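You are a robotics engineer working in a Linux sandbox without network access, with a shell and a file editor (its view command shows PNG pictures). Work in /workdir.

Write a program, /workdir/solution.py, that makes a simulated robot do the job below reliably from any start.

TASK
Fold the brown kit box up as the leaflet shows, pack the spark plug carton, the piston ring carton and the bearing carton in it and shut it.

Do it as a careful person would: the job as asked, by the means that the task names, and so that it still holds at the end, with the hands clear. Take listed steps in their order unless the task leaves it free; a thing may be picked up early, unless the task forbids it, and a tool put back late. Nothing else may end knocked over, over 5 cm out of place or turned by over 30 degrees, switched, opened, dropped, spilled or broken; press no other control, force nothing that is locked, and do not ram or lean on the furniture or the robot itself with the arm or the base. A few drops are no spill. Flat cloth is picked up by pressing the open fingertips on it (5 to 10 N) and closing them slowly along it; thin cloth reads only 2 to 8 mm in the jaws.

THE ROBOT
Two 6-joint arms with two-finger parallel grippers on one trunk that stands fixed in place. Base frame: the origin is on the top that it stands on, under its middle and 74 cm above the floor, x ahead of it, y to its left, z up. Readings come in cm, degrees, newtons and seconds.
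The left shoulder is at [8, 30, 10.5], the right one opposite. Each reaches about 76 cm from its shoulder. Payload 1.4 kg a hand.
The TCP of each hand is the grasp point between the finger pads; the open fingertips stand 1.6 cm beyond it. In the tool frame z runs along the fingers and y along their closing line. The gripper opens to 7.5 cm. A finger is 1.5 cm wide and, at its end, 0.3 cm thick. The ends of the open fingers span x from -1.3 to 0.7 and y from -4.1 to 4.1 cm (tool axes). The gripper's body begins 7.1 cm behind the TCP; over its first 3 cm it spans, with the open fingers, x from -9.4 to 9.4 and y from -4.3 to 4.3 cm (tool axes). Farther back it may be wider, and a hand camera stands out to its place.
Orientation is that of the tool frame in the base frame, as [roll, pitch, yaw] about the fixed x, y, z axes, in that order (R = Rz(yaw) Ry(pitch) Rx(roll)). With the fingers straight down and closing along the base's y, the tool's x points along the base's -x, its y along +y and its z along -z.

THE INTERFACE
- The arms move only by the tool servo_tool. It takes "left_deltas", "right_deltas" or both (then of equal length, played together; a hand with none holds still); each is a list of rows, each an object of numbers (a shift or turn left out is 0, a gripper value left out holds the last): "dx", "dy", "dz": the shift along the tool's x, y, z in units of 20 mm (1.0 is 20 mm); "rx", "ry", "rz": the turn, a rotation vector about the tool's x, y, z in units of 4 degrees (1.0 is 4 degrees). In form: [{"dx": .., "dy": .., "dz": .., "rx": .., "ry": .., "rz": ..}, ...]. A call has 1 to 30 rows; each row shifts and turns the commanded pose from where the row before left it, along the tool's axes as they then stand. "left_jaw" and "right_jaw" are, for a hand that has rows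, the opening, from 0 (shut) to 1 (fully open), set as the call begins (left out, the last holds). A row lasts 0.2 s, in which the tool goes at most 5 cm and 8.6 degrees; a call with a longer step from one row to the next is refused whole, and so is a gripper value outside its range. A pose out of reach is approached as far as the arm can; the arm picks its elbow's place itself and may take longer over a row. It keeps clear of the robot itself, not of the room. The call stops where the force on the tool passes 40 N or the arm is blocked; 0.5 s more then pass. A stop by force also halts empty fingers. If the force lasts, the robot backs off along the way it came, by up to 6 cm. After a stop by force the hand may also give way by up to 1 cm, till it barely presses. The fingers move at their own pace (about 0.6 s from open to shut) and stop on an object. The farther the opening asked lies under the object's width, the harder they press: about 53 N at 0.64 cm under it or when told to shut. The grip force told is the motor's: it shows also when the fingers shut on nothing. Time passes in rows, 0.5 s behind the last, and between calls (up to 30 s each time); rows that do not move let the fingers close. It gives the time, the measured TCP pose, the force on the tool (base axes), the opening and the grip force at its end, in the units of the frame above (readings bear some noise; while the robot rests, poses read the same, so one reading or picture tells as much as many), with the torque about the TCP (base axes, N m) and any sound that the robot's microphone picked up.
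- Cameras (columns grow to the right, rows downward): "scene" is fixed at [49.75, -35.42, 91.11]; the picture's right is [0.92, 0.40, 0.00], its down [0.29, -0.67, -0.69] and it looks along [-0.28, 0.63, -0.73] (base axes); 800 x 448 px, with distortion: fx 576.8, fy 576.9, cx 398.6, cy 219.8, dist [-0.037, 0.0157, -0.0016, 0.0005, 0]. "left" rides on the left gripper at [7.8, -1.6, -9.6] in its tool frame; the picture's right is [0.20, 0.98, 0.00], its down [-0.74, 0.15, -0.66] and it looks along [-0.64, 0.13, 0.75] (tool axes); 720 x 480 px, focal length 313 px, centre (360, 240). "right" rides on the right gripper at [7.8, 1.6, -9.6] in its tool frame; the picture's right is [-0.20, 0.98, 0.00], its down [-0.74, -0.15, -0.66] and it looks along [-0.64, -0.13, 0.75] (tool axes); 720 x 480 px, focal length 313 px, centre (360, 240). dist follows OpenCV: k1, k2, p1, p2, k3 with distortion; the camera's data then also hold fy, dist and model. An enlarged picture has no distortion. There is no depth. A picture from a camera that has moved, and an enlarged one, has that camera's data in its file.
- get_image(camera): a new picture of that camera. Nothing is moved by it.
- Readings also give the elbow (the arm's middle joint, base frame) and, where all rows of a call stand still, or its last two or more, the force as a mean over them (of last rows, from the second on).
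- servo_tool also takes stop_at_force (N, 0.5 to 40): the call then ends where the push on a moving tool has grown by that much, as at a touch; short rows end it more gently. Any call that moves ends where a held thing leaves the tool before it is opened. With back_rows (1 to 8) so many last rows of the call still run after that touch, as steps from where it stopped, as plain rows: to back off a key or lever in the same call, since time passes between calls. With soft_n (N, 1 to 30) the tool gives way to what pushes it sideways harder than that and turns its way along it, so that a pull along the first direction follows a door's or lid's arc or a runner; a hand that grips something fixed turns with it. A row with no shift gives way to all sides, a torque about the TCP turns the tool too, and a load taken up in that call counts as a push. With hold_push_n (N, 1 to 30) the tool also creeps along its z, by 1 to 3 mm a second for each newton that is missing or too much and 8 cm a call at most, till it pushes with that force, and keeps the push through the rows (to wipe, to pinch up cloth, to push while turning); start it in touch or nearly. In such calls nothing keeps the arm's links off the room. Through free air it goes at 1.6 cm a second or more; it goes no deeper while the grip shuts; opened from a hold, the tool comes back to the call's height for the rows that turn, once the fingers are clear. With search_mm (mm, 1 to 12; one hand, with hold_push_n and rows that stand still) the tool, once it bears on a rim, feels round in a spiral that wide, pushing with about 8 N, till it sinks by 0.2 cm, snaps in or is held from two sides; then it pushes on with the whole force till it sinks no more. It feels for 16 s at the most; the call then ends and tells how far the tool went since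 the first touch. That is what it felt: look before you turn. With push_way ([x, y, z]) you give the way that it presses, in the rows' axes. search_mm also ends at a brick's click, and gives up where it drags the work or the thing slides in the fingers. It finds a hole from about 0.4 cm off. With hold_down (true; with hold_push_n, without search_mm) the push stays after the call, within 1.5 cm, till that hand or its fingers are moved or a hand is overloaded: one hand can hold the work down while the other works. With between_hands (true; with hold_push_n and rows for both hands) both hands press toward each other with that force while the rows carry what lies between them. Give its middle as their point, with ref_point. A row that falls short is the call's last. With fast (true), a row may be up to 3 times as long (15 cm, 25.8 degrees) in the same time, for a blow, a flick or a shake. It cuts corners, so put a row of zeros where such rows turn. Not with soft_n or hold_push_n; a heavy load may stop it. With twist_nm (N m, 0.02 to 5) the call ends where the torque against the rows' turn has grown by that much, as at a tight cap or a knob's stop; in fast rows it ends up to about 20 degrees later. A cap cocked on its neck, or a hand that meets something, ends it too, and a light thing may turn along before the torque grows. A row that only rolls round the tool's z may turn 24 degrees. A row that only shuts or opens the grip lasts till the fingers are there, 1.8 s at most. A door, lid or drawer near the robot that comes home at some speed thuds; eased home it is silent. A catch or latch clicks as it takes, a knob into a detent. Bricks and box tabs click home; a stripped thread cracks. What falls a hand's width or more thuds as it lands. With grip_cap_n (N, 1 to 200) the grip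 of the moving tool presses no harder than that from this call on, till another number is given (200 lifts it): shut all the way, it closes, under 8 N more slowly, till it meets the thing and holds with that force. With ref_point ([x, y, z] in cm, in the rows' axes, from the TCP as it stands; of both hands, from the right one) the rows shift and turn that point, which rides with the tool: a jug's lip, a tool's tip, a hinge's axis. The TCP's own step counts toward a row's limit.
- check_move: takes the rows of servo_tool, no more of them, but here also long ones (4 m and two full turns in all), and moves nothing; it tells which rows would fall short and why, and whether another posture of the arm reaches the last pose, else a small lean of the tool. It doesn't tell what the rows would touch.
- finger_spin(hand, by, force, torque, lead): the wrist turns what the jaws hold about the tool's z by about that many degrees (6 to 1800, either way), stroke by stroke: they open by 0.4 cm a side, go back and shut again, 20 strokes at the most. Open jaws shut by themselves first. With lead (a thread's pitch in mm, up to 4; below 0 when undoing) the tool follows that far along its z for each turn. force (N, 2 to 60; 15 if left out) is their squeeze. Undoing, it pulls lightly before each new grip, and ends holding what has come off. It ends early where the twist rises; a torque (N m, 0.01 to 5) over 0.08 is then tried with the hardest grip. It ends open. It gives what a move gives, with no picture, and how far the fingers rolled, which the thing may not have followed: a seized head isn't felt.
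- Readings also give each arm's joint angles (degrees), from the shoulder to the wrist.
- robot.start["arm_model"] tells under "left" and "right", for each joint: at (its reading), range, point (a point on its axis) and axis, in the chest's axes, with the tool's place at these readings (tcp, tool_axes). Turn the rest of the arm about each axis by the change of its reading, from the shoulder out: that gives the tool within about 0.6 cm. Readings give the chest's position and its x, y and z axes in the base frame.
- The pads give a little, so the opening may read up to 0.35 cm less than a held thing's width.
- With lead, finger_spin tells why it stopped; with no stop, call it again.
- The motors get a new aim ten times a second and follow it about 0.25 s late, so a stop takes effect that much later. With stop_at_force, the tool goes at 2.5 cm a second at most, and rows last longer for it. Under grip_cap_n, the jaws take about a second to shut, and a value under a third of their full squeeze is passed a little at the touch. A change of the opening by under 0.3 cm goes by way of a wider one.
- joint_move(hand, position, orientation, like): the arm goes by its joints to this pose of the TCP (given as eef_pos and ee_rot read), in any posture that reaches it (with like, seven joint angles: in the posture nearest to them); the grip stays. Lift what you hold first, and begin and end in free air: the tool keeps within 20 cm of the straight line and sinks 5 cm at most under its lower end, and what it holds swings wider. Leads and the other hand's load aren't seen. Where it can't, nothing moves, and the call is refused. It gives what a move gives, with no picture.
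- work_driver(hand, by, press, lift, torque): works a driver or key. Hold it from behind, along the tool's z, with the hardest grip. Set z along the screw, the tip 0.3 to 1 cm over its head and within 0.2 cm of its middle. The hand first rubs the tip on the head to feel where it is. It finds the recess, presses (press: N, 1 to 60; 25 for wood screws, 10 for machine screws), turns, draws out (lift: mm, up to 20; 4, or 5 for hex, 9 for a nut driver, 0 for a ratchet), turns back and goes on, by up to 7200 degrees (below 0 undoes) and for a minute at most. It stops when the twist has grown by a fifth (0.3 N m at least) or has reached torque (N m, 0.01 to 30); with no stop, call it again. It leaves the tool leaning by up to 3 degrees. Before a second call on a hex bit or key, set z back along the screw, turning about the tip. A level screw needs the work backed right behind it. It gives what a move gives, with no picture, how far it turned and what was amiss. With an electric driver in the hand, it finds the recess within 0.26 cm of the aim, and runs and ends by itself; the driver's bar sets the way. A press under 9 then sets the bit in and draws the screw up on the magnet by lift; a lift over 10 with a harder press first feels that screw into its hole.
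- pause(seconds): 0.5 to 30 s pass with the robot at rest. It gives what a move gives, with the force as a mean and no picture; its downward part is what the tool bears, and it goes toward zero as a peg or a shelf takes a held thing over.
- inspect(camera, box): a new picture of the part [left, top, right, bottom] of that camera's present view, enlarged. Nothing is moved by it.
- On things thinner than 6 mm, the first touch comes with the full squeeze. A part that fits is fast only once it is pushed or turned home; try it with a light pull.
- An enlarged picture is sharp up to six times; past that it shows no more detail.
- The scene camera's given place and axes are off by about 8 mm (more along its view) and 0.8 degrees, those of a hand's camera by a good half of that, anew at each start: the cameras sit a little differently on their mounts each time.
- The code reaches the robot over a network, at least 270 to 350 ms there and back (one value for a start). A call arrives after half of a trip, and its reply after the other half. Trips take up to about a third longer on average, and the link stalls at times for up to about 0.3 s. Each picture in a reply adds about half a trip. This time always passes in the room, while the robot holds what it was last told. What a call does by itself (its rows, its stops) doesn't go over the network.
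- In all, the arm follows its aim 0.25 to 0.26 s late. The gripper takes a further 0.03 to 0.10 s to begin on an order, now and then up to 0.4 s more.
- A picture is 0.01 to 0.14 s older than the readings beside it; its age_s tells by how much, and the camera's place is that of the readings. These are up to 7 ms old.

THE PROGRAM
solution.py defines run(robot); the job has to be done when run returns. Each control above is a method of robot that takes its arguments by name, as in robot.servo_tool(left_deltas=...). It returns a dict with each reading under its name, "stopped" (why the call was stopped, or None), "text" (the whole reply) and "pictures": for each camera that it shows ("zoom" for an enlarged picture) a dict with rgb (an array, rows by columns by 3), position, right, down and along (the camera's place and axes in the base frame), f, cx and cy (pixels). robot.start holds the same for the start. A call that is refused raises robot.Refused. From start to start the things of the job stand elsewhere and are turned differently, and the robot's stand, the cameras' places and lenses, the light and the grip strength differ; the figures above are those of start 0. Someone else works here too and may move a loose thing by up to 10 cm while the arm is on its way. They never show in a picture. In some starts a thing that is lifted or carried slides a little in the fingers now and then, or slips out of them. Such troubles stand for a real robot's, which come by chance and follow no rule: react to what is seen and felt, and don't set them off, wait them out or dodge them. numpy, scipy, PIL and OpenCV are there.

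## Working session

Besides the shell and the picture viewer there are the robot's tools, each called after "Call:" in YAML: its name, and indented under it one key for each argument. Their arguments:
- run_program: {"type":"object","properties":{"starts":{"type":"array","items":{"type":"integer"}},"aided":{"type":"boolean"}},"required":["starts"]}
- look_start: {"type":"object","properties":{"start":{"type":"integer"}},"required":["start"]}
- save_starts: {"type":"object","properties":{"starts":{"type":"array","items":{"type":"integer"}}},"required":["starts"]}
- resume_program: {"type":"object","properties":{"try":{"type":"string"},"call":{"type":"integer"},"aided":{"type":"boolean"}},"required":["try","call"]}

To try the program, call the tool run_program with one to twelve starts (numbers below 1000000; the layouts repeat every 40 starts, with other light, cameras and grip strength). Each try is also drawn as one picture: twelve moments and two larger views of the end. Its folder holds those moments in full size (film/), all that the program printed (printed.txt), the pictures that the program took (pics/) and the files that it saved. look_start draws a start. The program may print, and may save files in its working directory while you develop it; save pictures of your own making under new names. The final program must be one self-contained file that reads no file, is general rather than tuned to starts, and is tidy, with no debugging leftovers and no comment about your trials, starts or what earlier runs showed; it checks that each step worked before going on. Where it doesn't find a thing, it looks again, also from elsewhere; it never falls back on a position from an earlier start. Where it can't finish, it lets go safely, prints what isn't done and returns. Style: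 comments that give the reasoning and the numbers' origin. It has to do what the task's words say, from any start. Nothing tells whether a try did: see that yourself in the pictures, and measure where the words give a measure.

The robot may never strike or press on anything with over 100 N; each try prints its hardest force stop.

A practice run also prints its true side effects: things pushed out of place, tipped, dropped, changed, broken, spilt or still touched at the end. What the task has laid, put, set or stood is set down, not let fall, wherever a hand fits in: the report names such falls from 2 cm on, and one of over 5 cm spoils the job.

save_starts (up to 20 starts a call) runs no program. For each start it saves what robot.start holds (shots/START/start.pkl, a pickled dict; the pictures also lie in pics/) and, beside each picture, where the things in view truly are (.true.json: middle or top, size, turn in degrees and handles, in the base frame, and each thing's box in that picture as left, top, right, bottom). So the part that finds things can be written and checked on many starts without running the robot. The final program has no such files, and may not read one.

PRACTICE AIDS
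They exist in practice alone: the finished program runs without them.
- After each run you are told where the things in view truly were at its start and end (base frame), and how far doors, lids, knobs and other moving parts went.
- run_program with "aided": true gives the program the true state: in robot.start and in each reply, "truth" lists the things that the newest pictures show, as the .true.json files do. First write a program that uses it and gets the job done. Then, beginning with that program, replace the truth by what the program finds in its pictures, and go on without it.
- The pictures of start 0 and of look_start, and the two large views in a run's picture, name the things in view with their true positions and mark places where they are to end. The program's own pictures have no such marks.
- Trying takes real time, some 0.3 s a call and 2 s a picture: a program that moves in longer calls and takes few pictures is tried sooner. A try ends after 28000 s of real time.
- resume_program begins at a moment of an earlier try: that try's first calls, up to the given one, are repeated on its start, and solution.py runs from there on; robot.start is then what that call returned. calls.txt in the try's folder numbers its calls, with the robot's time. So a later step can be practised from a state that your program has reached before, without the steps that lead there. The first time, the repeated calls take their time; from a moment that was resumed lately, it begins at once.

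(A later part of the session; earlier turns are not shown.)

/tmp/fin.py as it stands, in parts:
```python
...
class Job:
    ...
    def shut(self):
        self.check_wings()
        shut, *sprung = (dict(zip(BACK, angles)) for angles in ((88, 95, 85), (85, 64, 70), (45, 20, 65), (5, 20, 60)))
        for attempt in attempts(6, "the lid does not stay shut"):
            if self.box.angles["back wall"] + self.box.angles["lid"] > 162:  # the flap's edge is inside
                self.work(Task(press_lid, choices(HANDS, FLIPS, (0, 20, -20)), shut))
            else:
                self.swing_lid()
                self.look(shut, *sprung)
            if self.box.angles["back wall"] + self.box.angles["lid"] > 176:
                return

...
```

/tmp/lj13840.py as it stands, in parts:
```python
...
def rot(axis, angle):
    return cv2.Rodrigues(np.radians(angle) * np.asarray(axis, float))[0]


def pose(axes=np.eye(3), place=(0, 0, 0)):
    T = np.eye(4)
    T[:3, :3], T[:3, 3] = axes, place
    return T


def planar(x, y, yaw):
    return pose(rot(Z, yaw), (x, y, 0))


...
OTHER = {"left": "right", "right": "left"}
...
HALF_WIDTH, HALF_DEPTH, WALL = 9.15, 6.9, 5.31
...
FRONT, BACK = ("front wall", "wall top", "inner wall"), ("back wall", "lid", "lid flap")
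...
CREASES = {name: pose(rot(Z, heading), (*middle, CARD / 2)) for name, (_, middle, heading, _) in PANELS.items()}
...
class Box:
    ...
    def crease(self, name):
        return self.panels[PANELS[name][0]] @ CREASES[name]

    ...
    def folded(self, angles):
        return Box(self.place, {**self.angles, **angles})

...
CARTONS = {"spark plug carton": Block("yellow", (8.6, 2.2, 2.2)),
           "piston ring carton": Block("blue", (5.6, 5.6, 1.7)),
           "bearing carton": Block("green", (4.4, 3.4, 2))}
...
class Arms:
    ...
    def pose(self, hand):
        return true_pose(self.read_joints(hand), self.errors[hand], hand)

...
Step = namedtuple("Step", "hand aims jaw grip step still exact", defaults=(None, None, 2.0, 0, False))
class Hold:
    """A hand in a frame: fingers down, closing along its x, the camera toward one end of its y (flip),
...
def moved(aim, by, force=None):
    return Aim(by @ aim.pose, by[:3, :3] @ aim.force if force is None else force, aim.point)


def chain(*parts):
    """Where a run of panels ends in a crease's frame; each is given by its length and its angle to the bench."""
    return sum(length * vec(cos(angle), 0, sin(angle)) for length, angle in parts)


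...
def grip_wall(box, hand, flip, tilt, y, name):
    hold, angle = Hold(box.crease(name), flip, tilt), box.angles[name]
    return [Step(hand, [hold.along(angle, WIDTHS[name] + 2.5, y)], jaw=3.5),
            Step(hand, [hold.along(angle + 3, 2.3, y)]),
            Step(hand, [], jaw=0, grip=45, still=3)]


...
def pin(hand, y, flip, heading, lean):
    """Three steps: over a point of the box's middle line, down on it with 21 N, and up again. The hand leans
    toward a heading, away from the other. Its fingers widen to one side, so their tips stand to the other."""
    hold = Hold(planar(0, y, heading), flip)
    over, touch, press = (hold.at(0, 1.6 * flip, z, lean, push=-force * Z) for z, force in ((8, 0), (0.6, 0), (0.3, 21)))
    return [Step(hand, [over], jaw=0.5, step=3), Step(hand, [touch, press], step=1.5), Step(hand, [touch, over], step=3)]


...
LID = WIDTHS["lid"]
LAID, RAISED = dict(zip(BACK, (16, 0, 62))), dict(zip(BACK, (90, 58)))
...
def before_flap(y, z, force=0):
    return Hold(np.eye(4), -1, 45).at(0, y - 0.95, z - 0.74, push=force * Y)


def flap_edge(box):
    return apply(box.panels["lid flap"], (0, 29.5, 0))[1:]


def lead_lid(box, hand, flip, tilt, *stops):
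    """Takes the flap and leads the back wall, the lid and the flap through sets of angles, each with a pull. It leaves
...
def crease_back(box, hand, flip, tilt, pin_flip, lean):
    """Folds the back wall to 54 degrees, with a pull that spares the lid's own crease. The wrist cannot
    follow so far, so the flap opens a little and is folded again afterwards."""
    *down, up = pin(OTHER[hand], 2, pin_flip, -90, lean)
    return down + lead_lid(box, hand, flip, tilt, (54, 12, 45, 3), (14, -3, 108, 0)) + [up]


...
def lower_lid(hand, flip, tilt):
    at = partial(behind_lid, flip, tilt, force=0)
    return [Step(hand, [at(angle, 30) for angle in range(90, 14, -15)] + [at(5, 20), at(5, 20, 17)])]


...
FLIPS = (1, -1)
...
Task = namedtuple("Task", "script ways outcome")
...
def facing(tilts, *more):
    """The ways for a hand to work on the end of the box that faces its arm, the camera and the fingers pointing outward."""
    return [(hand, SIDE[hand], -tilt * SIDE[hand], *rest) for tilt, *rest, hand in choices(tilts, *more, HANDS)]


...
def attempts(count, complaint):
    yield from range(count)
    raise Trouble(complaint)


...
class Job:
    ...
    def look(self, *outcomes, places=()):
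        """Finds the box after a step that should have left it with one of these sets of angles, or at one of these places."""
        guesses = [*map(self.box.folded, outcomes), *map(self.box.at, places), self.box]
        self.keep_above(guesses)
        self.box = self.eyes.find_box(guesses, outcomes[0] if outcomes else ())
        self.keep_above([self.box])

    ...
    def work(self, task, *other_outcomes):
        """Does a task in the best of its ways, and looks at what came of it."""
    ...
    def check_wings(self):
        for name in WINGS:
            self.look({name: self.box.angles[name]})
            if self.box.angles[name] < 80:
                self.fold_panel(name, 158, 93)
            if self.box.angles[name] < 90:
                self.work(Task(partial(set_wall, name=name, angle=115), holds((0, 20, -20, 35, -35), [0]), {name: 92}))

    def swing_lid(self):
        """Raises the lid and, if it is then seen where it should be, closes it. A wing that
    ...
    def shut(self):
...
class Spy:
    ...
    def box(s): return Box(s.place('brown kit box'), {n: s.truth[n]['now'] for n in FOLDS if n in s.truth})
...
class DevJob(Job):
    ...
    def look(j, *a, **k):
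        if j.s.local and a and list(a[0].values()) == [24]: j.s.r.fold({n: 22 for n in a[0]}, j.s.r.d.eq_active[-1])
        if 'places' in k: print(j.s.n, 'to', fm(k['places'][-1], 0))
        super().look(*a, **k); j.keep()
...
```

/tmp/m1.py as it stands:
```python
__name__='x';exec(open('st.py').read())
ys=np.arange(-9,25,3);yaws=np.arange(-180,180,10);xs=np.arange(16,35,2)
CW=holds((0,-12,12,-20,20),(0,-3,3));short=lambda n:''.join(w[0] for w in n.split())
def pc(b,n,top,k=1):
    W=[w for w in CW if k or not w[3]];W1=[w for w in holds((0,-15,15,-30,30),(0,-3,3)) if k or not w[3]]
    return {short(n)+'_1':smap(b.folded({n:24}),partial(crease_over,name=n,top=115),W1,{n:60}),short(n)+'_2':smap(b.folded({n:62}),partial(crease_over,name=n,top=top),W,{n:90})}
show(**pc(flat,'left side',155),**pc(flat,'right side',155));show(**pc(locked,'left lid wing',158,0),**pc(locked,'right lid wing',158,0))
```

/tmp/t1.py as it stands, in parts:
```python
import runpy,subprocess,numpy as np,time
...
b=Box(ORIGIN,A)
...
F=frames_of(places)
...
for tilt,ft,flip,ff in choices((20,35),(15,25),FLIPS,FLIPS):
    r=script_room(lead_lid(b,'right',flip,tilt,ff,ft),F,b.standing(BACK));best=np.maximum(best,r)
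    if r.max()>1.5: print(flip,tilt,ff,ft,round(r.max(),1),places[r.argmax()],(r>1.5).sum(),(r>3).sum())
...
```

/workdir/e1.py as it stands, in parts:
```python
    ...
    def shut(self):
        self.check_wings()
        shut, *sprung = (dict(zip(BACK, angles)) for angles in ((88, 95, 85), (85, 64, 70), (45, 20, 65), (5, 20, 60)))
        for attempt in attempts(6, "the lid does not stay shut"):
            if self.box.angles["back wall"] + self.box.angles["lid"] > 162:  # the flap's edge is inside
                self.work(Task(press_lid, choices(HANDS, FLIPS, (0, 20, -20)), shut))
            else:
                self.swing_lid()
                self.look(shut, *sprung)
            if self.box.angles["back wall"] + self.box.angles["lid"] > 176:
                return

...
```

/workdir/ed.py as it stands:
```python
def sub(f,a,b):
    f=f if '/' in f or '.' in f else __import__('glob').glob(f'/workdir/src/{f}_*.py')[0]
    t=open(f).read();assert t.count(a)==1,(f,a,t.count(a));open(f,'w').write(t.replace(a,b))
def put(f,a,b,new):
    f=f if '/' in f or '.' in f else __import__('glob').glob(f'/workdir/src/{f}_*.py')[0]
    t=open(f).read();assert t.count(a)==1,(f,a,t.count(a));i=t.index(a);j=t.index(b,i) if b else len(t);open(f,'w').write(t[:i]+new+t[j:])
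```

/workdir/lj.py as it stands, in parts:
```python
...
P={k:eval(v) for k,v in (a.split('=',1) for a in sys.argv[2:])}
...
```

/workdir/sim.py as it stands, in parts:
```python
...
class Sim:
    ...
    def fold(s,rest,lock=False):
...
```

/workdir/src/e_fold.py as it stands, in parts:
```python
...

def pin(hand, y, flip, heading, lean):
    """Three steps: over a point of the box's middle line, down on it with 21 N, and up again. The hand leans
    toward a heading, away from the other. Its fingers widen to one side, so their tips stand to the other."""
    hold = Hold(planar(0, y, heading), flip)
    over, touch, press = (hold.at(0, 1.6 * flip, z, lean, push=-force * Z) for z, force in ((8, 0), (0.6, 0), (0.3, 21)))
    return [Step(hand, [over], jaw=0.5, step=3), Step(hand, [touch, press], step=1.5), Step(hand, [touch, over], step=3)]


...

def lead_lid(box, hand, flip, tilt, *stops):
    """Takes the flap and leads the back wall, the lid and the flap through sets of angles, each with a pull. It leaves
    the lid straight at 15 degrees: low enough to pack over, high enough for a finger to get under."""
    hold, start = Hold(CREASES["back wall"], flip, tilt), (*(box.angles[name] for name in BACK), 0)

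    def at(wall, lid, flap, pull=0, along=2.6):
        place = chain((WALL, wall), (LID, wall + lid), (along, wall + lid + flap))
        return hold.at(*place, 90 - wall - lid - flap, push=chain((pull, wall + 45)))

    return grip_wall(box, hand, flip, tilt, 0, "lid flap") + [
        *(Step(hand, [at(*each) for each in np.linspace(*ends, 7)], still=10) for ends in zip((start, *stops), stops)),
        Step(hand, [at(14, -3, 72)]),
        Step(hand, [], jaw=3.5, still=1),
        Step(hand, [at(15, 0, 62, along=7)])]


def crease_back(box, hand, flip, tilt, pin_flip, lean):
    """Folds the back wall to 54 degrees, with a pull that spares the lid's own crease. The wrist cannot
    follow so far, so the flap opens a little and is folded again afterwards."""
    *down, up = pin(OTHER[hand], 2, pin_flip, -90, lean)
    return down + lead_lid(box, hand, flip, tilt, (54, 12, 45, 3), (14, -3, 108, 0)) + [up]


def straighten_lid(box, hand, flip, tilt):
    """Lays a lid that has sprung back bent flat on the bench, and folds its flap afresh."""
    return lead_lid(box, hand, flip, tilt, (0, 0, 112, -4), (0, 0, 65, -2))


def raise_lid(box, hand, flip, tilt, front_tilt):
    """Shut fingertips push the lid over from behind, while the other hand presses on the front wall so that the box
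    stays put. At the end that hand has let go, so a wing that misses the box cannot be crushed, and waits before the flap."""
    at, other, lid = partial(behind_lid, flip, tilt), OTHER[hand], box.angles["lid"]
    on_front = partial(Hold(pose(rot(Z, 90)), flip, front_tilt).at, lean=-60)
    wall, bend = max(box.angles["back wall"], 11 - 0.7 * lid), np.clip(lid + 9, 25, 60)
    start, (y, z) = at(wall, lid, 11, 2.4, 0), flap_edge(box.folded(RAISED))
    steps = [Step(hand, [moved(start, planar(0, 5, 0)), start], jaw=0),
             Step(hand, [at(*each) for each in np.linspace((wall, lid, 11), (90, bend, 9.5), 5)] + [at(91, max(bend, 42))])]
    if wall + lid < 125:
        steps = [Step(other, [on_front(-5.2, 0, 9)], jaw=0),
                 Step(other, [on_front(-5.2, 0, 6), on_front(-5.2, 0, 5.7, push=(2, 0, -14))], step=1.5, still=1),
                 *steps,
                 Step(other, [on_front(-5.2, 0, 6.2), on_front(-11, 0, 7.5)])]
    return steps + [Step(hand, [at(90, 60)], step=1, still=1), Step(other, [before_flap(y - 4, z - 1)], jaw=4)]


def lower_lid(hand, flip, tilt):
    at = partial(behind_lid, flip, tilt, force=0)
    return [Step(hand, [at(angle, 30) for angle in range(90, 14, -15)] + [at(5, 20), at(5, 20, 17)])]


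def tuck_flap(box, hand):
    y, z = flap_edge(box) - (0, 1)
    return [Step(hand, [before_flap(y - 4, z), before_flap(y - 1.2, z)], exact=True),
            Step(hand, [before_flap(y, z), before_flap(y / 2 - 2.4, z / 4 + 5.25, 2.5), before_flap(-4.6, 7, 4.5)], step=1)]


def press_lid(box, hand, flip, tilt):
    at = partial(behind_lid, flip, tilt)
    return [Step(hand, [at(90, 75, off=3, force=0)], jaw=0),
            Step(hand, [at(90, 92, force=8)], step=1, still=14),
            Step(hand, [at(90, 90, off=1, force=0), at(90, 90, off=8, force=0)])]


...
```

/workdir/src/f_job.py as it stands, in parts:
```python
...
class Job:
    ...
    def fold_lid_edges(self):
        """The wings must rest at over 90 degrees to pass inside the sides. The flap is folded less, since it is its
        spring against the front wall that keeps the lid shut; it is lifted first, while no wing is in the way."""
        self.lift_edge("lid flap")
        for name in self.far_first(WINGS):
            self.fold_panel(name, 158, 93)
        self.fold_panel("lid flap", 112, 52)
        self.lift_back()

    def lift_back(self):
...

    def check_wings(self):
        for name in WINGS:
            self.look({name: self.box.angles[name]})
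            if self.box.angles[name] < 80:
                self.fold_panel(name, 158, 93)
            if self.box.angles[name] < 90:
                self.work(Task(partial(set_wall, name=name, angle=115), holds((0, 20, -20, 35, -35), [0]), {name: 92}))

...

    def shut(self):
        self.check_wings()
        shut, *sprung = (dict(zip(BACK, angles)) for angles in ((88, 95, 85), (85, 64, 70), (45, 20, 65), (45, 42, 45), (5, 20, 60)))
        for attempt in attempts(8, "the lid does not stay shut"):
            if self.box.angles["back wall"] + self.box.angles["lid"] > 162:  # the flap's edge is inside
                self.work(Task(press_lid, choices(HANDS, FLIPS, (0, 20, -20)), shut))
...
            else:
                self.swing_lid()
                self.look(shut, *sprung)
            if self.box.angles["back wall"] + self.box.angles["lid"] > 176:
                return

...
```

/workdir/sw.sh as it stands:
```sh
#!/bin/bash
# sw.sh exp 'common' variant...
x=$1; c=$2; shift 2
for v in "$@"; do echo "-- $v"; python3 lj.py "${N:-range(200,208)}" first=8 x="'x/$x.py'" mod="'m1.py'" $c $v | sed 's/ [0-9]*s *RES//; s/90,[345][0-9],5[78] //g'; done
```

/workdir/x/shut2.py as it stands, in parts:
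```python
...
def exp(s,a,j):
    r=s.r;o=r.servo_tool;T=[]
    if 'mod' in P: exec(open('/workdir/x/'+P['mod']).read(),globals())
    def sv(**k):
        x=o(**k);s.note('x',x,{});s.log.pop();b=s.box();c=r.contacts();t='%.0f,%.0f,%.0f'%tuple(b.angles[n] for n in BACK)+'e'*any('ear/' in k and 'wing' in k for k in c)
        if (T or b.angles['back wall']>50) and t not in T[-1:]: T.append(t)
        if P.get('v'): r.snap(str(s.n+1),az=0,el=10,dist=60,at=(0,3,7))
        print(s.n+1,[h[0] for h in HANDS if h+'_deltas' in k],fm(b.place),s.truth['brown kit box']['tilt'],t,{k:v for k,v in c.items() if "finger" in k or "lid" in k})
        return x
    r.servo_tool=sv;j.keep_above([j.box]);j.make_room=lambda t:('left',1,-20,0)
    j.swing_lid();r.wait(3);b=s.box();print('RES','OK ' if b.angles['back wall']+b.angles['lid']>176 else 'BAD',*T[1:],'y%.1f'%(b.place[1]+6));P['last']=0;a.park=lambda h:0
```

```bash
cd /workdir && python3 - <<'E'
from ed import *
put('e','def lead_lid(','def lower_lid(','''def crease_back(box, hand, flip, tilt, pin_flip, lean):
    """Takes the flap and leads the back wall up by it, to 54 degrees, with a pull that spares the lid's own crease. The wrist
    cannot follow so far, so the flap opens a little and is folded again afterwards. The lid is left at 15 degrees:
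    low enough to pack over, high enough for a finger to get under."""
    hold, start = Hold(CREASES["back wall"], flip, tilt), [box.angles[name] for name in BACK]
    *down, up = pin(OTHER[hand], 2, pin_flip, -90, lean)

    def at(wall, lid, flap, pull=0, along=2.6):
        place = chain((WALL, wall), (LID, wall + lid), (along, wall + lid + flap))
        return hold.at(*place, 90 - wall - lid - flap, push=chain((pull, wall + 45)))

    return down + grip_wall(box, hand, flip, tilt, 0, "lid flap") + [
        Step(hand, [at(*each) for each in np.linspace((*start, 0), (54, 12, 45, 3), 7)], still=10),
        Step(hand, [at(35, 5, 70, 1), at(15, -3, 108)], still=10),
        Step(hand, [at(15, -3, 72)]),
        Step(hand, [], jaw=3.5, still=1),
        Step(hand, [at(15, 0, 62, along=7)]), up]


def raise_lid(box, hand, flip, tilt, front_tilt):
    """Shut fingertips push the lid over from behind, as near to the back wall as they can get, while the other hand
    presses on the front wall so that the box stays put. At the end that hand has let go, so a wing that misses
    the box cannot be crushed, and waits before the flap."""
    at, other, lid = partial(behind_lid, flip, tilt), OTHER[hand], box.angles["lid"]
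    on_front = partial(Hold(pose(rot(Z, 90)), flip, front_tilt).at, lean=-60)
    wall, bend = max(box.angles["back wall"], 11 - 0.7 * lid), np.clip(lid + 9, 25, 60)
    along, (y, z) = np.interp(wall + lid, (20, 60), (10.5, 5)), flap_edge(box.folded(RAISED))
    start = at(wall, lid, along, 2.4, 0)
    steps = [Step(hand, [moved(start, planar(0, 5, 0)), start], jaw=0),
             Step(hand, [at(*each) for each in np.linspace((wall, lid, along), (90, bend, min(along + 2, 9.5)), 5)]
                  + [at(91, max(bend, 42))])]
    if wall + lid < 125:
        steps = [Step(other, [on_front(-5.2, 0, 9)], jaw=0),
                 Step(other, [on_front(-5.2, 0, 6), on_front(-5.2, 0, 5.7, push=(2, 0, -14))], step=1.5, still=1),
                 *steps,
                 Step(other, [on_front(-5.2, 0, 6.2), on_front(-11, 0, 7.5)])]
    return steps + [Step(hand, [at(90, 60)], step=1, still=1), Step(other, [before_flap(y - 4, z - 1)], jaw=4)]


''')
sub('f','''            elif self.box.angles["back wall"] < 75 and self.box.angles["lid"] > 16:  # the wings would land on the ears
                self.work(Task(straighten_lid, facing((35, 20, 45)), LAID))
''','')
sub('f','attempts(8, "the lid does','attempts(6, "the lid does')
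sub('e','at(90, 92, force=8)','at(90, 92, force=8, inward=1.5)')
E
echo > x/m1.py; N="[206,200,203,205]" ./sw.sh shut2 "e=.4" "rest=(17,0,55)" "rest=(11,3,55)" "rest=(44,20,60)" "rest=(40,38,45) pk=90"
```

```text
-- rest=(17,0,55)
206 OK  90,42,55 90,54,55 82,66,103e 88,75,109 86,84,92e 87,96,83e 87,95,84e y-1.6
200 OK  90,55,55 82,67,98e 85,81,93e 86,83,92e 87,95,84e 88,95,84e y0.1
203 OK  90,56,55 83,66,107 85,78,108e 85,82,93e 87,95,84e 88,95,84e y-2.9
205 OK  90,44,55 90,54,55 83,64,98 90,72,111 86,84,92e 87,95,84e y-1.8
-- rest=(11,3,55)
206 OK  90,42,55 90,55,55 82,67,102e 87,75,109 86,84,92e 87,95,83e 88,95,84e y-1.4
200 OK  90,55,55 82,67,97 86,81,93e 86,84,92e 87,95,84e 88,95,84e y0.1
203 OK  90,46,55 90,56,55 83,65,107 85,78,108e 85,81,93e 87,95,84e 88,95,84e y-3.0
205 OK  90,44,55 90,54,55 82,65,98 87,77,108 86,84,92e 87,95,84e 88,95,84e y-1.6
-- rest=(44,20,60)
206 OK  90,46,60 90,57,60 87,61,109 87,75,109 86,84,92e 87,95,83e 87,95,84 y-1.6
200 BAD 90,55,60 86,61,103 90,74,104 90,79,98 90,87,93 88,85,93 y-0.5
203 OK  90,48,60 90,59,60 90,60,104 90,74,108 90,85,94 90,90,90 89,88,91 y-1.1
205 OK  90,46,60 90,58,60 90,57,60 88,61,105 90,71,112 86,84,92e 87,95,84e y-1.3
-- rest=(40,38,45) pk=90
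206 BAD 80,64,45e 83,70,45e 83,70,90e 86,74,93 84,76,91e 84,76,90e y-1.4
200 BAD 79,62,45 82,68,45e 82,69,91e 85,75,92 84,76,91e 84,76,90e y-1.1
203 BAD 81,66,45e 84,72,45e 83,72,83e 90,69,92 87,88,39 90,86,28 86,79,48 y-0.6
205 BAD 80,64,45 83,70,45e 82,70,85e 86,75,82 86,88,39 90,87,29 75,60,45e y0.2
```

```bash
cd /workdir
cat x/late.py; python3 lj.py [101,102] first=4 x="'x/late.py'" at="(29,-2,0)"; tail -n 22 /tmp/lj/101/out.txt | cut -c1-150; ./mk ''
```

```text
def setup():
    k=P.get('side',-1) if P['n']%2 else -P.get('side',-1)
    r=Sim((26,-4*k,-11 if k<0 else -169),(29.5,31*k,-90),err=P.get('err',0),seed=P['n'])
    r.fold({'side':88,'ear':92,'front wall':90,'wall top':90,'inner wall':90},True);r.clicked=1
    if P['first']>4: r.fold({'wing':93,'flap':60},True)
    return r
def exp(s,a,j):
    j.tray_home=vec(27,5*-SIDE[j.tray_hand],-160)
101 333s move box:12  > :18 TOUCH:8 TROUBLE the lid does not stay shut END clock 835 
102 549s move box:20  > :25 TOUCH:1 TIGHT:3 TROUBLE the lid does not stay shut END clock 1159
344 look [28.5,-9.5,-4]
344 > shut_lid  left 1 -20 0 room 2.2
356 look [28.7,-20.5,-3] bw=12 lid=40 lf=43
356 move box to [30,-10,-4]
364 to [30,-10,-4]
367 look [30.1,-9,-4]
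367 > shut_lid  left 1 -35 -20 room 2.2
379 look [30.3,-22.1,-1] bw=12 lid=39 lf=43
379 move box to [30,-10,4]
387 to [30,-10,4]
390 look [30.1,-8.9,4]
390 > shut_lid  left 1 -20 -20 room 2.2
402 look [29.1,-17.3,26] bw=12 lid=38 lf=30
402 move box to [26,-6,-4]
410 to [26,-6,-4]
413 look [25.8,-5,-4]
413 > shut_lid  left 1 -20 20 room 2.2
  ! 422 ["ARM TOUCH {('lid flap', 'right6'): 4.5}"]
  ! 423 ["ARM TOUCH {('lid flap', 'right6'): 2.1}"]
425 look [25.9,-7.1,-3] bw=17 lid=54 lf=-7
TROUBLE the lid does not stay shut
END clock 835 lfe=90 lbe=94 ls=90 llw=86 rfe=90 rbe=82 rs=89 rlw=83 iw=90 wt=90 fw=90 lf=-0 lid=38 bw=12
```

```bash
cd /workdir && for n in 101 102; do sed -n '/crease_back/,$p' /tmp/lj/$n/out.txt | grep -v " to \[" | head -34 | cut -c1-130 | tr '\n' ';'; echo; echo; done
```

```text
194 > crease_back  left 1 -35 -1 25 room 4.0;210 look [29.1,-4.1,-12] bw=18 lid=-0 lf=55;== 5 pack the spark plug carton call 210 clock 409;212 spot yellow [37.7,-31,-90]  z 1.5 0;214 look [29.1,-4.1,-12];219 spot yellow [37.7,-31,-90]  z 1.5 0;236 spot yellow [30,-0.8,-12]  z 1.4 0;== 6 pack the piston ring carton call 236 clock 448;238 spot blue [29.9,-31,-90]  z 1.2 0;240 look [29.2,-3.9,-12];245 spot blue [29.9,-31,-90]  z 1.2 0;261 spot blue [25.6,-4.9,78]  z 1.1 0;== 7 pack the bearing carton call 261 clock 489;263 spot green [21.5,-31,-90]  z 1.4 0;265 look [29.1,-4,-13];270 spot green [21.5,-31,-90]  z 1.4 0;286 spot green [32,-6.1,77]  z 1.3 0;== 8 shut the lid call 286 clock 528;288 look [29,-3.9,-13] llw=81;288 > set_wall llw right 1 -20 0 room 5.3;298 look [30.4,-5.2,-12] llw=90;300 look [30.4,-5.2,-12] rlw=84;300 > set_wall rlw right -1 35 0 room 2.0;  ! 305 ["ARM TOUCH {('right back ear', 'right6'): 4.5}"];  ! 306 ["ARM TOUCH {('right back ear', 'right6'): 0.8}"];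  ! 307 ["ARM TOUCH {('right back ear', 'right6'): 0.7}"];309 look [28.6,-6.2,-12] rlw=88;309 > shut_lid  left 1 -35 0 room 2.2;321 look [29.2,-5,-11] bw=13 lid=41 lf=52;321 > shut_lid  left 1 -35 20 room 2.2;  ! 327 ["ARM TOUCH {('right side', 'right6'): 5.8}"];  ! 328 ["ARM TOUCH {('right side', 'right6'): 4.2}"];  ! 330 ["ARM TOUCH {('lid flap', 'right6'): 5.4}"];333 look [26,-14.4,-24] bw=12 lid=41 lf=48;

245 > crease_back  right -1 35 1 25 room 3.8;261 look [29.3,1.5,-172] bw=13 lid=-1 lf=56;== 5 pack the spark plug carton call 261 clock 521;263 spot yellow [37.7,31,-90]  z 1.5 0;265 look [29.4,1.5,-172];270 spot yellow [37.7,31,-90]  z 1.5 0;287 spot yellow [29.9,-1.7,-172]  z 1.4 0;== 6 pack the piston ring carton call 287 clock 558;289 spot blue [29.9,31,-90]  z 1.2 0;291 look [29.4,1.5,-172];296 spot blue [29.9,31,-90]  z 1.2 0;312 spot blue [32.3,3.6,-82]  z 1.1 0;== 7 pack the bearing carton call 312 clock 590;314 spot green [21.5,31,-90]  z 1.4 0;316 look [29.4,1.5,-172];321 spot green [21.5,31,-90]  z 1.4 0;337 spot green [25.5,2.4,98]  z 1.3 0;== 8 shut the lid call 337 clock 630;339 look [29.4,1.5,-172] llw=83;339 > set_wall llw right 1 35 0 room 2.1;348 look [27.4,2,-176] llw=82;350 look [27.5,2,-176] rlw=78;360 look [28.6,4.1,157];360 > crease_over rlw right 1 -12 -0.5 room 1.0;372 look [29.4,4,158] rlw=84;382 look [31.1,-0.4,140];382 > crease_over rlw right 1 0 -0.5 room 1.8;394 look [31.1,0.2,144] rlw=84;394 > crease_over rlw right 1 0 -0.5 room 1.6;405 look [31.2,1.2,148] rlw=84;415 look [33.4,-0.5,141];424 look [33.1,-2.8,141];424 > crease_over rlw right 1 -12 -0.5 room 1.1;436 look [33.7,-2.9,143] rlw=84;
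```

```bash
cd /workdir && sed -i "s/('left',1,-20,0)/('left',1,P.get('tl',-20),0)/" x/shut2.py && N="[206,200]" ./sw.sh shut2 "e=.4" "rest=(17,0,55) tl=-35" "rest=(10,0,55) tl=-35" "rest=(17,0,55) tl=-35 wing=87" "rest=(6,0,55) tl=-35"; cut -c1-200 /tmp/lj/206/out.txt | head -9
```

```text
-- rest=(17,0,55) tl=-35
206 OK  90,55,55 82,67,102e 86,79,106 85,82,93e 88,94,85e y-0.9
200 OK  90,38,55 90,55,55 82,66,96e 85,80,93e 86,82,93e 87,94,84e 88,94,85e y0.3
-- rest=(10,0,55) tl=-35
206 OK  90,55,55 82,67,102e 86,80,106 86,83,92e 88,95,84e 88,94,84e y-0.9
200 OK  90,38,55 90,55,55 82,67,98e 85,81,93e 86,82,93e 87,95,84e 88,94,85e y0.2
-- rest=(17,0,55) tl=-35 wing=87
206 OK  90,56,55 82,66,102 86,79,107 85,82,93e 88,94,85e 88,94,86e y-0.8
200 OK  90,55,55 82,66,99e 85,80,93e 86,82,93e 87,94,84e 88,94,85e y0.4
-- rest=(6,0,55) tl=-35
206 9s TOUCH:2 RES BAD y-1.1
200 OK  90,38,55 90,55,55 82,67,98e 85,80,93e 86,82,93e 87,95,84e 88,94,85e y0.2
1 ['r'] [30,-6,-10] 0 4,-0,55 {}
2 ['r'] [30,-6,-10] 0 4,-0,55 {}
3 ['r'] [30,-6,-10] 0 4,-0,55 {'right finger-1/wall top': 15.2}
4 ['l'] [30,-5.9,-10] 0 4,-0,55 {'right finger-1/wall top': 15.5}
5 ['l'] [30.2,-6,-11] 0 0,-0,134 {'right finger-1/wall top': 16.5, 'left finger1/lid flap': 5.9}
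6 ['l'] [30.3,-6,-12] 0 42,77,73e {'left back ear/left lid wing': 6.5, 'right back ear/right lid wing': 7.3, 'right finger-1/wall top': 15.2, 'left finger1/lid flap': 6.0}
7 ['r'] [30.3,-6.2,-12] 0 41,77,73e {'left back ear/left lid wing': 5.5, 'right back ear/right lid wing': 6.2, 'left finger1/lid flap': 5.6}
8 ['l'] [30.3,-7.1,-10] 0 39,77,86e {'left back ear/left lid wing': 4.2, 'right back ear/right lid wing': 4.7, 'left6/lid': 6.9, 'left finger1/lid flap': 1.8}
  ! 8 ["ARM TOUCH {('left6', 'lid'): 6.9}"]
```

```bash
cd /workdir && python3 - <<'E'
from ed import *
sub('e','''def pin(hand, y, flip, heading, lean):''','''def pin(hand, y, flip, heading, lean, level=0):''')
sub('e','''hold.at(0, 1.6 * flip, z, lean, push''','''hold.at(0, 1.6 * flip, level + z, lean, push''')
sub('e','def crease_back(box, hand, flip, tilt, pin_flip, lean):','def crease_back(box, hand, flip, tilt, pin_flip, lean, level):')
sub('e','pin(OTHER[hand], 2, pin_flip, -90, lean)','pin(OTHER[hand], 3.6, pin_flip, -90, lean, level)')
put('f','        self.lift_back()\n','    def check_wings','''        self.check_wings()
        self.lift_back()

    def lift_back(self, level=0):
        """Level is the height of what lies on the box's floor where the other hand holds it down."""
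        for attempt in attempts(5, "the back wall does not come off the bench"):
            if self.box.crease("lid flap")[2, 3] > 3.2 - attempt / 4:
                return
            self.work(Task(partial(crease_back, level=level), facing((35, 20), FLIPS, (25, 15)), LAID))

''')
sub('f','''    def shut(self):
        self.check_wings()
''','''    def shut(self):
''')
sub('f','''            else:
                self.swing_lid()''','''            else:
                if attempt > 1:
                    self.check_wings()
                self.lift_back(level=CARTONS["spark plug carton"].size[2])
                self.swing_lid()''')
sub('f','''        for attempt in attempts(6, "the lid does not stay shut"):''','''        self.look({name: self.box.angles[name] for name in BACK})
        for attempt in attempts(6, "the lid does not stay shut"):''')
sub('x/late.py',"if P['first']>4: r.fold({'wing':93,'flap':60},True)","if P['first']>4: r.fold({'wing':93,'flap':60,'back wall':P.get('bw',0)},True)")
E
sed -i "s/lead_lid(b,'right',flip,tilt,ff,ft)/crease_back(b,'right',flip,tilt,ff,ft,0)/" /tmp/t1.py; python3 /tmp/t1.py; python3 lj.py [101,102] first=5 x="'x/late.py'"; for n in 101 102; do sed -n '/== 8/,$p' /tmp/lj/$n/out.txt | grep -v " to \[" | head -34 | cut -c1-130 | tr '\n' ';'; echo; echo; done; ./mk ''
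```

```text
-1 20 1 15 1.5 [ 32. -10. 180.] 2 0
-1 20 -1 15 2.3 [ 16. -10. 228.] 48 0
-1 20 1 25 3.1 [ 34.  -6. 196.] 71 1
-1 20 -1 25 3.4 [ 18.   4. 228.] 114 10
-1 35 1 15 2.4 [ 34.  -6. 196.] 237 0
-1 35 1 25 5.2 [ 34.   4. 196.] 385 164
-1 35 -1 25 3.5 [ 18. -10. 228.] 95 7
480
101 88s  > :7 TROUBLE the lid does not stay shut END clock 277 
102 79s  > :2 DONE END clock 269 
== 8 shut the lid call 89 clock 133;91 look [26.2,4,-11] bw=0 lid=-0 lf=58;91 > crease_back  left 1 -35 -1 25 room 2.4;107 look [25.4,5.3,-11] bw=16 lid=-0 lf=58;107 > shut_lid  left 1 -35 0 room 1.6;126 look [26,2.7,-14] bw=86 lid=85 lf=92;126 > press_lid  left 1 0 room 7.7;132 look [25.9,1.3,-14] bw=86 lid=85 lf=92;132 > press_lid  left 1 0 room 7.7;138 look [25.8,0,-15] bw=86 lid=85 lf=92;138 > press_lid  left 1 0 room 7.7;144 look [25.9,-1.3,-16] bw=86 lid=85 lf=92;144 > press_lid  left 1 0 room 7.7;150 look [25.8,-2.6,-16] bw=86 lid=85 lf=92;150 > press_lid  left 1 0 room 7.7;156 look [25.7,-3.8,-17] bw=86 lid=85 lf=92;TROUBLE the lid does not stay shut;END clock 277 lfe=90 lbe=90 ls=90 llw=90 rfe=90 rbe=90 rs=90 rlw=93 iw=90 wt=90 fw=90 lf=92 lid=85 bw=86;

== 8 shut the lid call 88 clock 127;90 look [26,-4,-169] bw=0 lid=-0 lf=58;90 > crease_back  right -1 35 1 25 room 2.2;106 look [25.5,-4.2,-168] bw=17 lid=-0 lf=57;106 > shut_lid  right -1 35 0 room 1.6;125 look [25.6,-2.8,-167] bw=87 lid=95 lf=84;== 9 put the tray back call 125 clock 210;127 spot black [29.5,31,-90]  z -0.0 0;135 look [29,-31.5,-166];145 spot black [26.8,-5.1,-160]  z -0.0 0;DONE;END clock 269 lfe=90 lbe=90 ls=90 llw=93 rfe=90 rbe=90 rs=90 rlw=93 iw=90 wt=90 fw=90 lf=84 lid=95 bw=87;
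```

Call:
run_program:
  starts: [2,4,6,11,14,28,31,32,35,19,24]
  aided: true

```text
start 2: the program ran to its end; ended at 1490 s after 559 calls; force stops 0; side effects: kit tray was pushed out of place; picture: runs/056_start2/film.png
truly, at the start (base frame, cm): brown kit box middle [20.4, -7.3, 0.2], turned 59.0 degrees; spark plug carton middle [26.6, 15.8, 1.5], turned 155.0 degrees; brown kit box inside top [20.3, -7.3, 0.3], turned 59.0 degrees; piston ring carton middle [29.9, 22.9, 1.3], turned 155.0 degrees; bearing carton middle [33.5, 30.5, 1.4], turned 155.0 degrees; spares tray middle [30.1, 23.2, 0.5], turned 155.0 degrees; brown kit box inner wall middle [33.7, -15.3, 0.2], turned to -0.0 degrees (shut 90.0, open 0.0); brown kit box wall top middle [31.2, -13.8, 0.2], turned to -0.0 degrees (shut 90.0, open 0.0); brown kit box left front ear middle [22.5, -22.4, 0.2], turned to -0.0 degrees (shut 90.0, open 0.0); brown kit box front wall middle [28.6, -12.3, 0.2], turned to -0.0 degrees (shut 90.0, open 0.0); brown kit box left side middle [14.3, -17.5, 0.2], turned to -0.0 degrees (shut 90.0, open 0.0); brown kit box right front ear middle [34.6, -2.1, 0.2], turned to -0.0 degrees (shut 90.0, open 0.0); brown kit box right side middle [26.5, 2.8, 0.2], turned to -0.0 degrees (shut 90.0, open 0.0); brown kit box right lid wing middle [9.6, 11.5, 0.2], turned to 0.0 degrees (shut 90.0, open 0.0); brown kit box left back ear middle [6.2, -12.6, 0.2], turned to 0.0 degrees (shut 90.0, open 0.0); brown kit box back wall middle [12.2, -2.4, 0.2], turned to -0.0 degrees (shut 90.0, open 0.0)
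truly, at the end (base frame, cm): brown kit box middle [32.7, 10.5, 0.2], turned 164.0 degrees; spark plug carton middle [21.6, 30.9, 1.5], turned 92.0 degrees; brown kit box inside top [32.7, 10.3, 0.3], turned 164.0 degrees; piston ring carton middle [29.4, 31.2, 1.3], turned 92.0 degrees; bearing carton middle [37.8, 31.6, 1.4], turned 92.0 degrees; spares tray middle [29.8, 31.2, 0.5], turned 92.0 degrees; brown kit box wall top middle [34.5, 16.8, 5.5], turned to 85.0 degrees (shut 90.0, open 0.0); brown kit box front wall middle [34.6, 17.1, 2.8], turned to 89.5 degrees (shut 90.0, open 0.0); brown kit box inner wall middle [34.4, 16.4, 2.9], turned to 94.2 degrees (shut 90.0, open 0.0); brown kit box lid flap middle [25.4, -15.6, 0.9], turned to 20.7 degrees (shut 90.0, open 0.0); brown kit box right side middle [24.0, 12.9, 2.8], turned to 91.5 degrees (shut 90.0, open 0.0); brown kit box left lid wing middle [35.9, -10.1, 2.1], turned to 92.9 degrees (shut 90.0, open 0.0); brown kit box left side middle [41.5, 8.0, 2.8], turned to 91.4 degrees (shut 90.0, open 0.0); brown kit box lid middle [27.7, -7.5, 0.2], turned to -0.0 degrees (shut 90.0, open 0.0); brown kit box right back ear middle [25.1, 5.9, 2.7], turned to 92.9 degrees (shut 90.0, open 0.0); brown kit box left back ear middle [36.9, 2.7, 2.7], turned to 94.5 degrees (shut 90.0, open 0.0)
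truly, parts that move: brown kit box inner wall turns from 90 (shut) to 0 (open) degrees: -0 at the start, -0 to 108.9 on the way, 94.2 at the end; brown kit box wall top turns from 90 (shut) to 0 (open) degrees: -0 at the start, -0.4 to 107.8 on the way, 85 at the end; brown kit box left front ear turns from 90 (shut) to 0 (open) degrees: -0 at the start, -44.8 to 162 on the way, 89.6 at the end; brown kit box front wall turns from 90 (shut) to 0 (open) degrees: -0 at the start, -0.6 to 90.6 on the way, 89.5 at the end; brown kit box left side turns from 90 (shut) to 0 (open) degrees: -0 at the start, -0 to 152.6 on the way, 91.4 at the end; brown kit box right front ear turns from 90 (shut) to 0 (open) degrees: -0 at the start, -39 to 159.5 on the way, 89.6 at the end; brown kit box right side turns from 90 (shut) to 0 (open) degrees: -0 at the start, -0 to 151.1 on the way, 91.5 at the end; brown kit box right lid wing turns from 90 (shut) to 0 (open) degrees: 0 at the start, 0 to 110.1 on the way, 63.5 at the end

start 4: the program ran to its end; ended at 1822 s after 689 calls; force stops 3, the hardest at 40 N; side effects: kit tray was pushed out of place; picture: runs/056_start4/film.png
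truly, at the start (base frame, cm): brown kit box middle [24.2, -35.2, 0.2], turned 97.0 degrees; spark plug carton middle [34.7, 1.5, 1.5], turned -110.0 degrees; brown kit box inside top [24.0, -35.2, 0.3], turned 97.0 degrees; piston ring carton middle [27.4, 4.2, 1.3], turned -110.0 degrees; bearing carton middle [19.5, 7.0, 1.4], turned -110.0 degrees; brown kit box inner wall middle [39.5, -33.2, 0.2], turned to -0.0 degrees (shut 90.0, open 0.0); brown kit box wall top middle [36.6, -33.6, 0.2], turned to -0.0 degrees (shut 90.0, open 0.0); brown kit box front wall middle [33.7, -34.0, 0.2], turned to -0.0 degrees (shut 90.0, open 0.0); brown kit box right front ear middle [32.1, -22.3, 0.2], turned to -0.0 degrees (shut 90.0, open 0.0); brown kit box left front ear middle [35.1, -45.7, 0.2], turned to -0.0 degrees (shut 90.0, open 0.0); brown kit box right side middle [22.7, -23.4, 0.2], turned to -0.0 degrees (shut 90.0, open 0.0); brown kit box left side middle [25.6, -46.9, 0.2], turned to -0.0 degrees (shut 90.0, open 0.0); brown kit box back wall middle [14.7, -36.3, 0.2], turned to -0.0 degrees (shut 90.0, open 0.0); brown kit box right back ear middle [13.3, -24.6, 0.2], turned to 0.0 degrees (shut 90.0, open 0.0); spares tray middle [27.0, 4.3, 0.5], turned -110.0 degrees; brown kit box left back ear middle [16.2, -48.0, 0.2], turned to 0.0 degrees (shut 90.0, open 0.0)
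truly, at the end (base frame, cm): brown kit box middle [32.6, 10.5, 0.2], turned 165.0 degrees; spark plug carton middle [37.6, 30.6, 1.5], turned -89.0 degrees; brown kit box inside top [32.6, 10.4, 0.3], turned 165.0 degrees; piston ring carton middle [29.8, 30.5, 1.3], turned -89.0 degrees; bearing carton middle [21.4, 30.3, 1.4], turned -90.0 degrees; spares tray middle [29.4, 30.3, 0.5], turned -89.0 degrees; brown kit box wall top middle [34.3, 16.9, 5.5], turned to 84.8 degrees (shut 90.0, open 0.0); brown kit box right front ear middle [28.4, 18.5, 2.7], turned to 89.6 degrees (shut 90.0, open 0.0); brown kit box front wall middle [34.4, 17.2, 2.8], turned to 89.5 degrees (shut 90.0, open 0.0); brown kit box inner wall middle [34.2, 16.5, 2.9], turned to 94.4 degrees (shut 90.0, open 0.0); brown kit box lid flap middle [25.8, -15.6, 1.0], turned to 22.9 degrees (shut 90.0, open 0.0); brown kit box right side middle [23.9, 12.8, 2.8], turned to 91.4 degrees (shut 90.0, open 0.0); brown kit box left lid wing middle [36.1, -10.0, 2.1], turned to 93.8 degrees (shut 90.0, open 0.0); brown kit box left side middle [41.5, 8.2, 2.8], turned to 89.9 degrees (shut 90.0, open 0.0); brown kit box lid middle [27.9, -7.5, 0.2], turned to -0.0 degrees (shut 90.0, open 0.0); brown kit box right back ear middle [25.0, 5.6, 2.7], turned to 88.0 degrees (shut 90.0, open 0.0)
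truly, parts that move: brown kit box inner wall turns from 90 (shut) to 0 (open) degrees: -0 at the start, -0 to 109.7 on the way, 94.4 at the end; brown kit box wall top turns from 90 (shut) to 0 (open) degrees: -0 at the start, -0 to 103.7 on the way, 84.8 at the end; brown kit box front wall turns from 90 (shut) to 0 (open) degrees: -0 at the start, -0.3 to 90.6 on the way, 89.5 at the end; brown kit box right front ear turns from 90 (shut) to 0 (open) degrees: -0 at the start, -34.6 to 157 on the way, 89.6 at the end; brown kit box left front ear turns from 90 (shut) to 0 (open) degrees: -0 at the start, -48.9 to 162.3 on the way, 89.6 at the end; brown kit box right side turns from 90 (shut) to 0 (open) degrees: -0 at the start, -0 to 150.1 on the way, 91.4 at the end; brown kit box left side turns from 90 (shut) to 0 (open) degrees: -0 at the start, -0 to 153.7 on the way, 89.9 at the end; brown kit box back wall turns from 90 (shut) to 0 (open) degrees: -0 at the start, -1 to 1.6 on the way, -0 at the end

start 6: the program ran to its end; ended at 1905 s after 746 calls; force stops 1, the hardest at 40 N; side effects: none; picture: runs/056_start6/film.png
truly, at the start (base frame, cm): brown kit box middle [25.6, -36.6, 0.2], turned 63.0 degrees; spark plug carton middle [17.2, -5.1, 1.5], turned 174.0 degrees; brown kit box inside top [25.4, -36.5, 0.3], turned 63.0 degrees; piston ring carton middle [18.0, 2.6, 1.3], turned 174.0 degrees; bearing carton middle [18.9, 11.0, 1.4], turned 174.0 degrees; brown kit box right front ear middle [39.4, -30.4, 0.2], turned to -0.0 degrees (shut 90.0, open 0.0); brown kit box right side middle [30.9, -26.1, 0.2], turned to -0.0 degrees (shut 90.0, open 0.0); brown kit box front wall middle [34.1, -41.0, 0.2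], turned to -0.0 degrees (shut 90.0, open 0.0); brown kit box wall top middle [36.8, -42.3, 0.2], turned to -0.0 degrees (shut 90.0, open 0.0); brown kit box inner wall middle [39.4, -43.7, 0.2], turned to -0.0 degrees (shut 90.0, open 0.0); brown kit box right back ear middle [22.5, -21.8, 0.2], turned to 0.0 degrees (shut 90.0, open 0.0); brown kit box back wall middle [17.0, -32.3, 0.2], turned to -0.0 degrees (shut 90.0, open 0.0); brown kit box left front ear middle [28.7, -51.4, 0.2], turned to -0.0 degrees (shut 90.0, open 0.0); brown kit box left side middle [20.2, -47.2, 0.2], turned to -0.0 degrees (shut 90.0, open 0.0); brown kit box right lid wing middle [13.5, -18.5, 0.2], turned to 0.0 degrees (shut 90.0, open 0.0); brown kit box lid middle [9.0, -28.2, 0.2], turned to -0.0 degrees (shut 90.0, open 0.0)
truly, at the end (base frame, cm): brown kit box back wall middle [34.9, -27.3, 2.8], turned to 87.8 degrees (shut 90.0, open 0.0); brown kit box lid middle [32.6, -21.4, 5.1], turned to 95.1 degrees (shut 90.0, open 0.0); brown kit box right side middle [23.8, -24.1, 2.8], turned to 91.3 degrees (shut 90.0, open 0.0); brown kit box left lid wing middle [40.5, -18.1, 3.1], turned to 93.1 degrees (shut 90.0, open 0.0); brown kit box wall top middle [29.9, -14.6, 5.5], turned to 89.3 degrees (shut 90.0, open 0.0); brown kit box left side middle [40.8, -17.4, 2.8], turned to 91.4 degrees (shut 90.0, open 0.0); brown kit box front wall middle [29.8, -14.3, 2.8], turned to 89.5 degrees (shut 90.0, open 0.0); spares tray middle [18.2, 3.6, 0.5], turned 172.0 degrees
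truly, parts that move: brown kit box right front ear turns from 90 (shut) to 0 (open) degrees: -0 at the start, -47.4 to 156.8 on the way, 89.6 at the end; brown kit box right side turns from 90 (shut) to 0 (open) degrees: -0 at the start, -0 to 153.3 on the way, 91.3 at the end; brown kit box front wall turns from 90 (shut) to 0 (open) degrees: -0 at the start, -0.3 to 90.6 on the way, 89.5 at the end; brown kit box wall top turns from 90 (shut) to 0 (open) degrees: -0 at the start, -0 to 94.3 on the way, 89.3 at the end; brown kit box inner wall turns from 90 (shut) to 0 (open) degrees: -0 at the start, -0 to 109.8 on the way, 90 at the end; brown kit box right back ear turns from 90 (shut) to 0 (open) degrees: 0 at the start, -47.8 to 161.1 on the way, 90.3 at the end; brown kit box back wall turns from 90 (shut) to 0 (open) degrees: -0 at the start, -1 to 90.6 on the way, 87.8 at the end; brown kit box left front ear turns from 90 (shut) to 0 (open) degrees: -0 at the start, -40.9 to 165 on the way, 89.6 at the end

start 11: the program ran to its end; ended at 2097 s after 795 calls; force stops 2, the hardest at 40 N; side effects: none; picture: runs/056_start11/film.png
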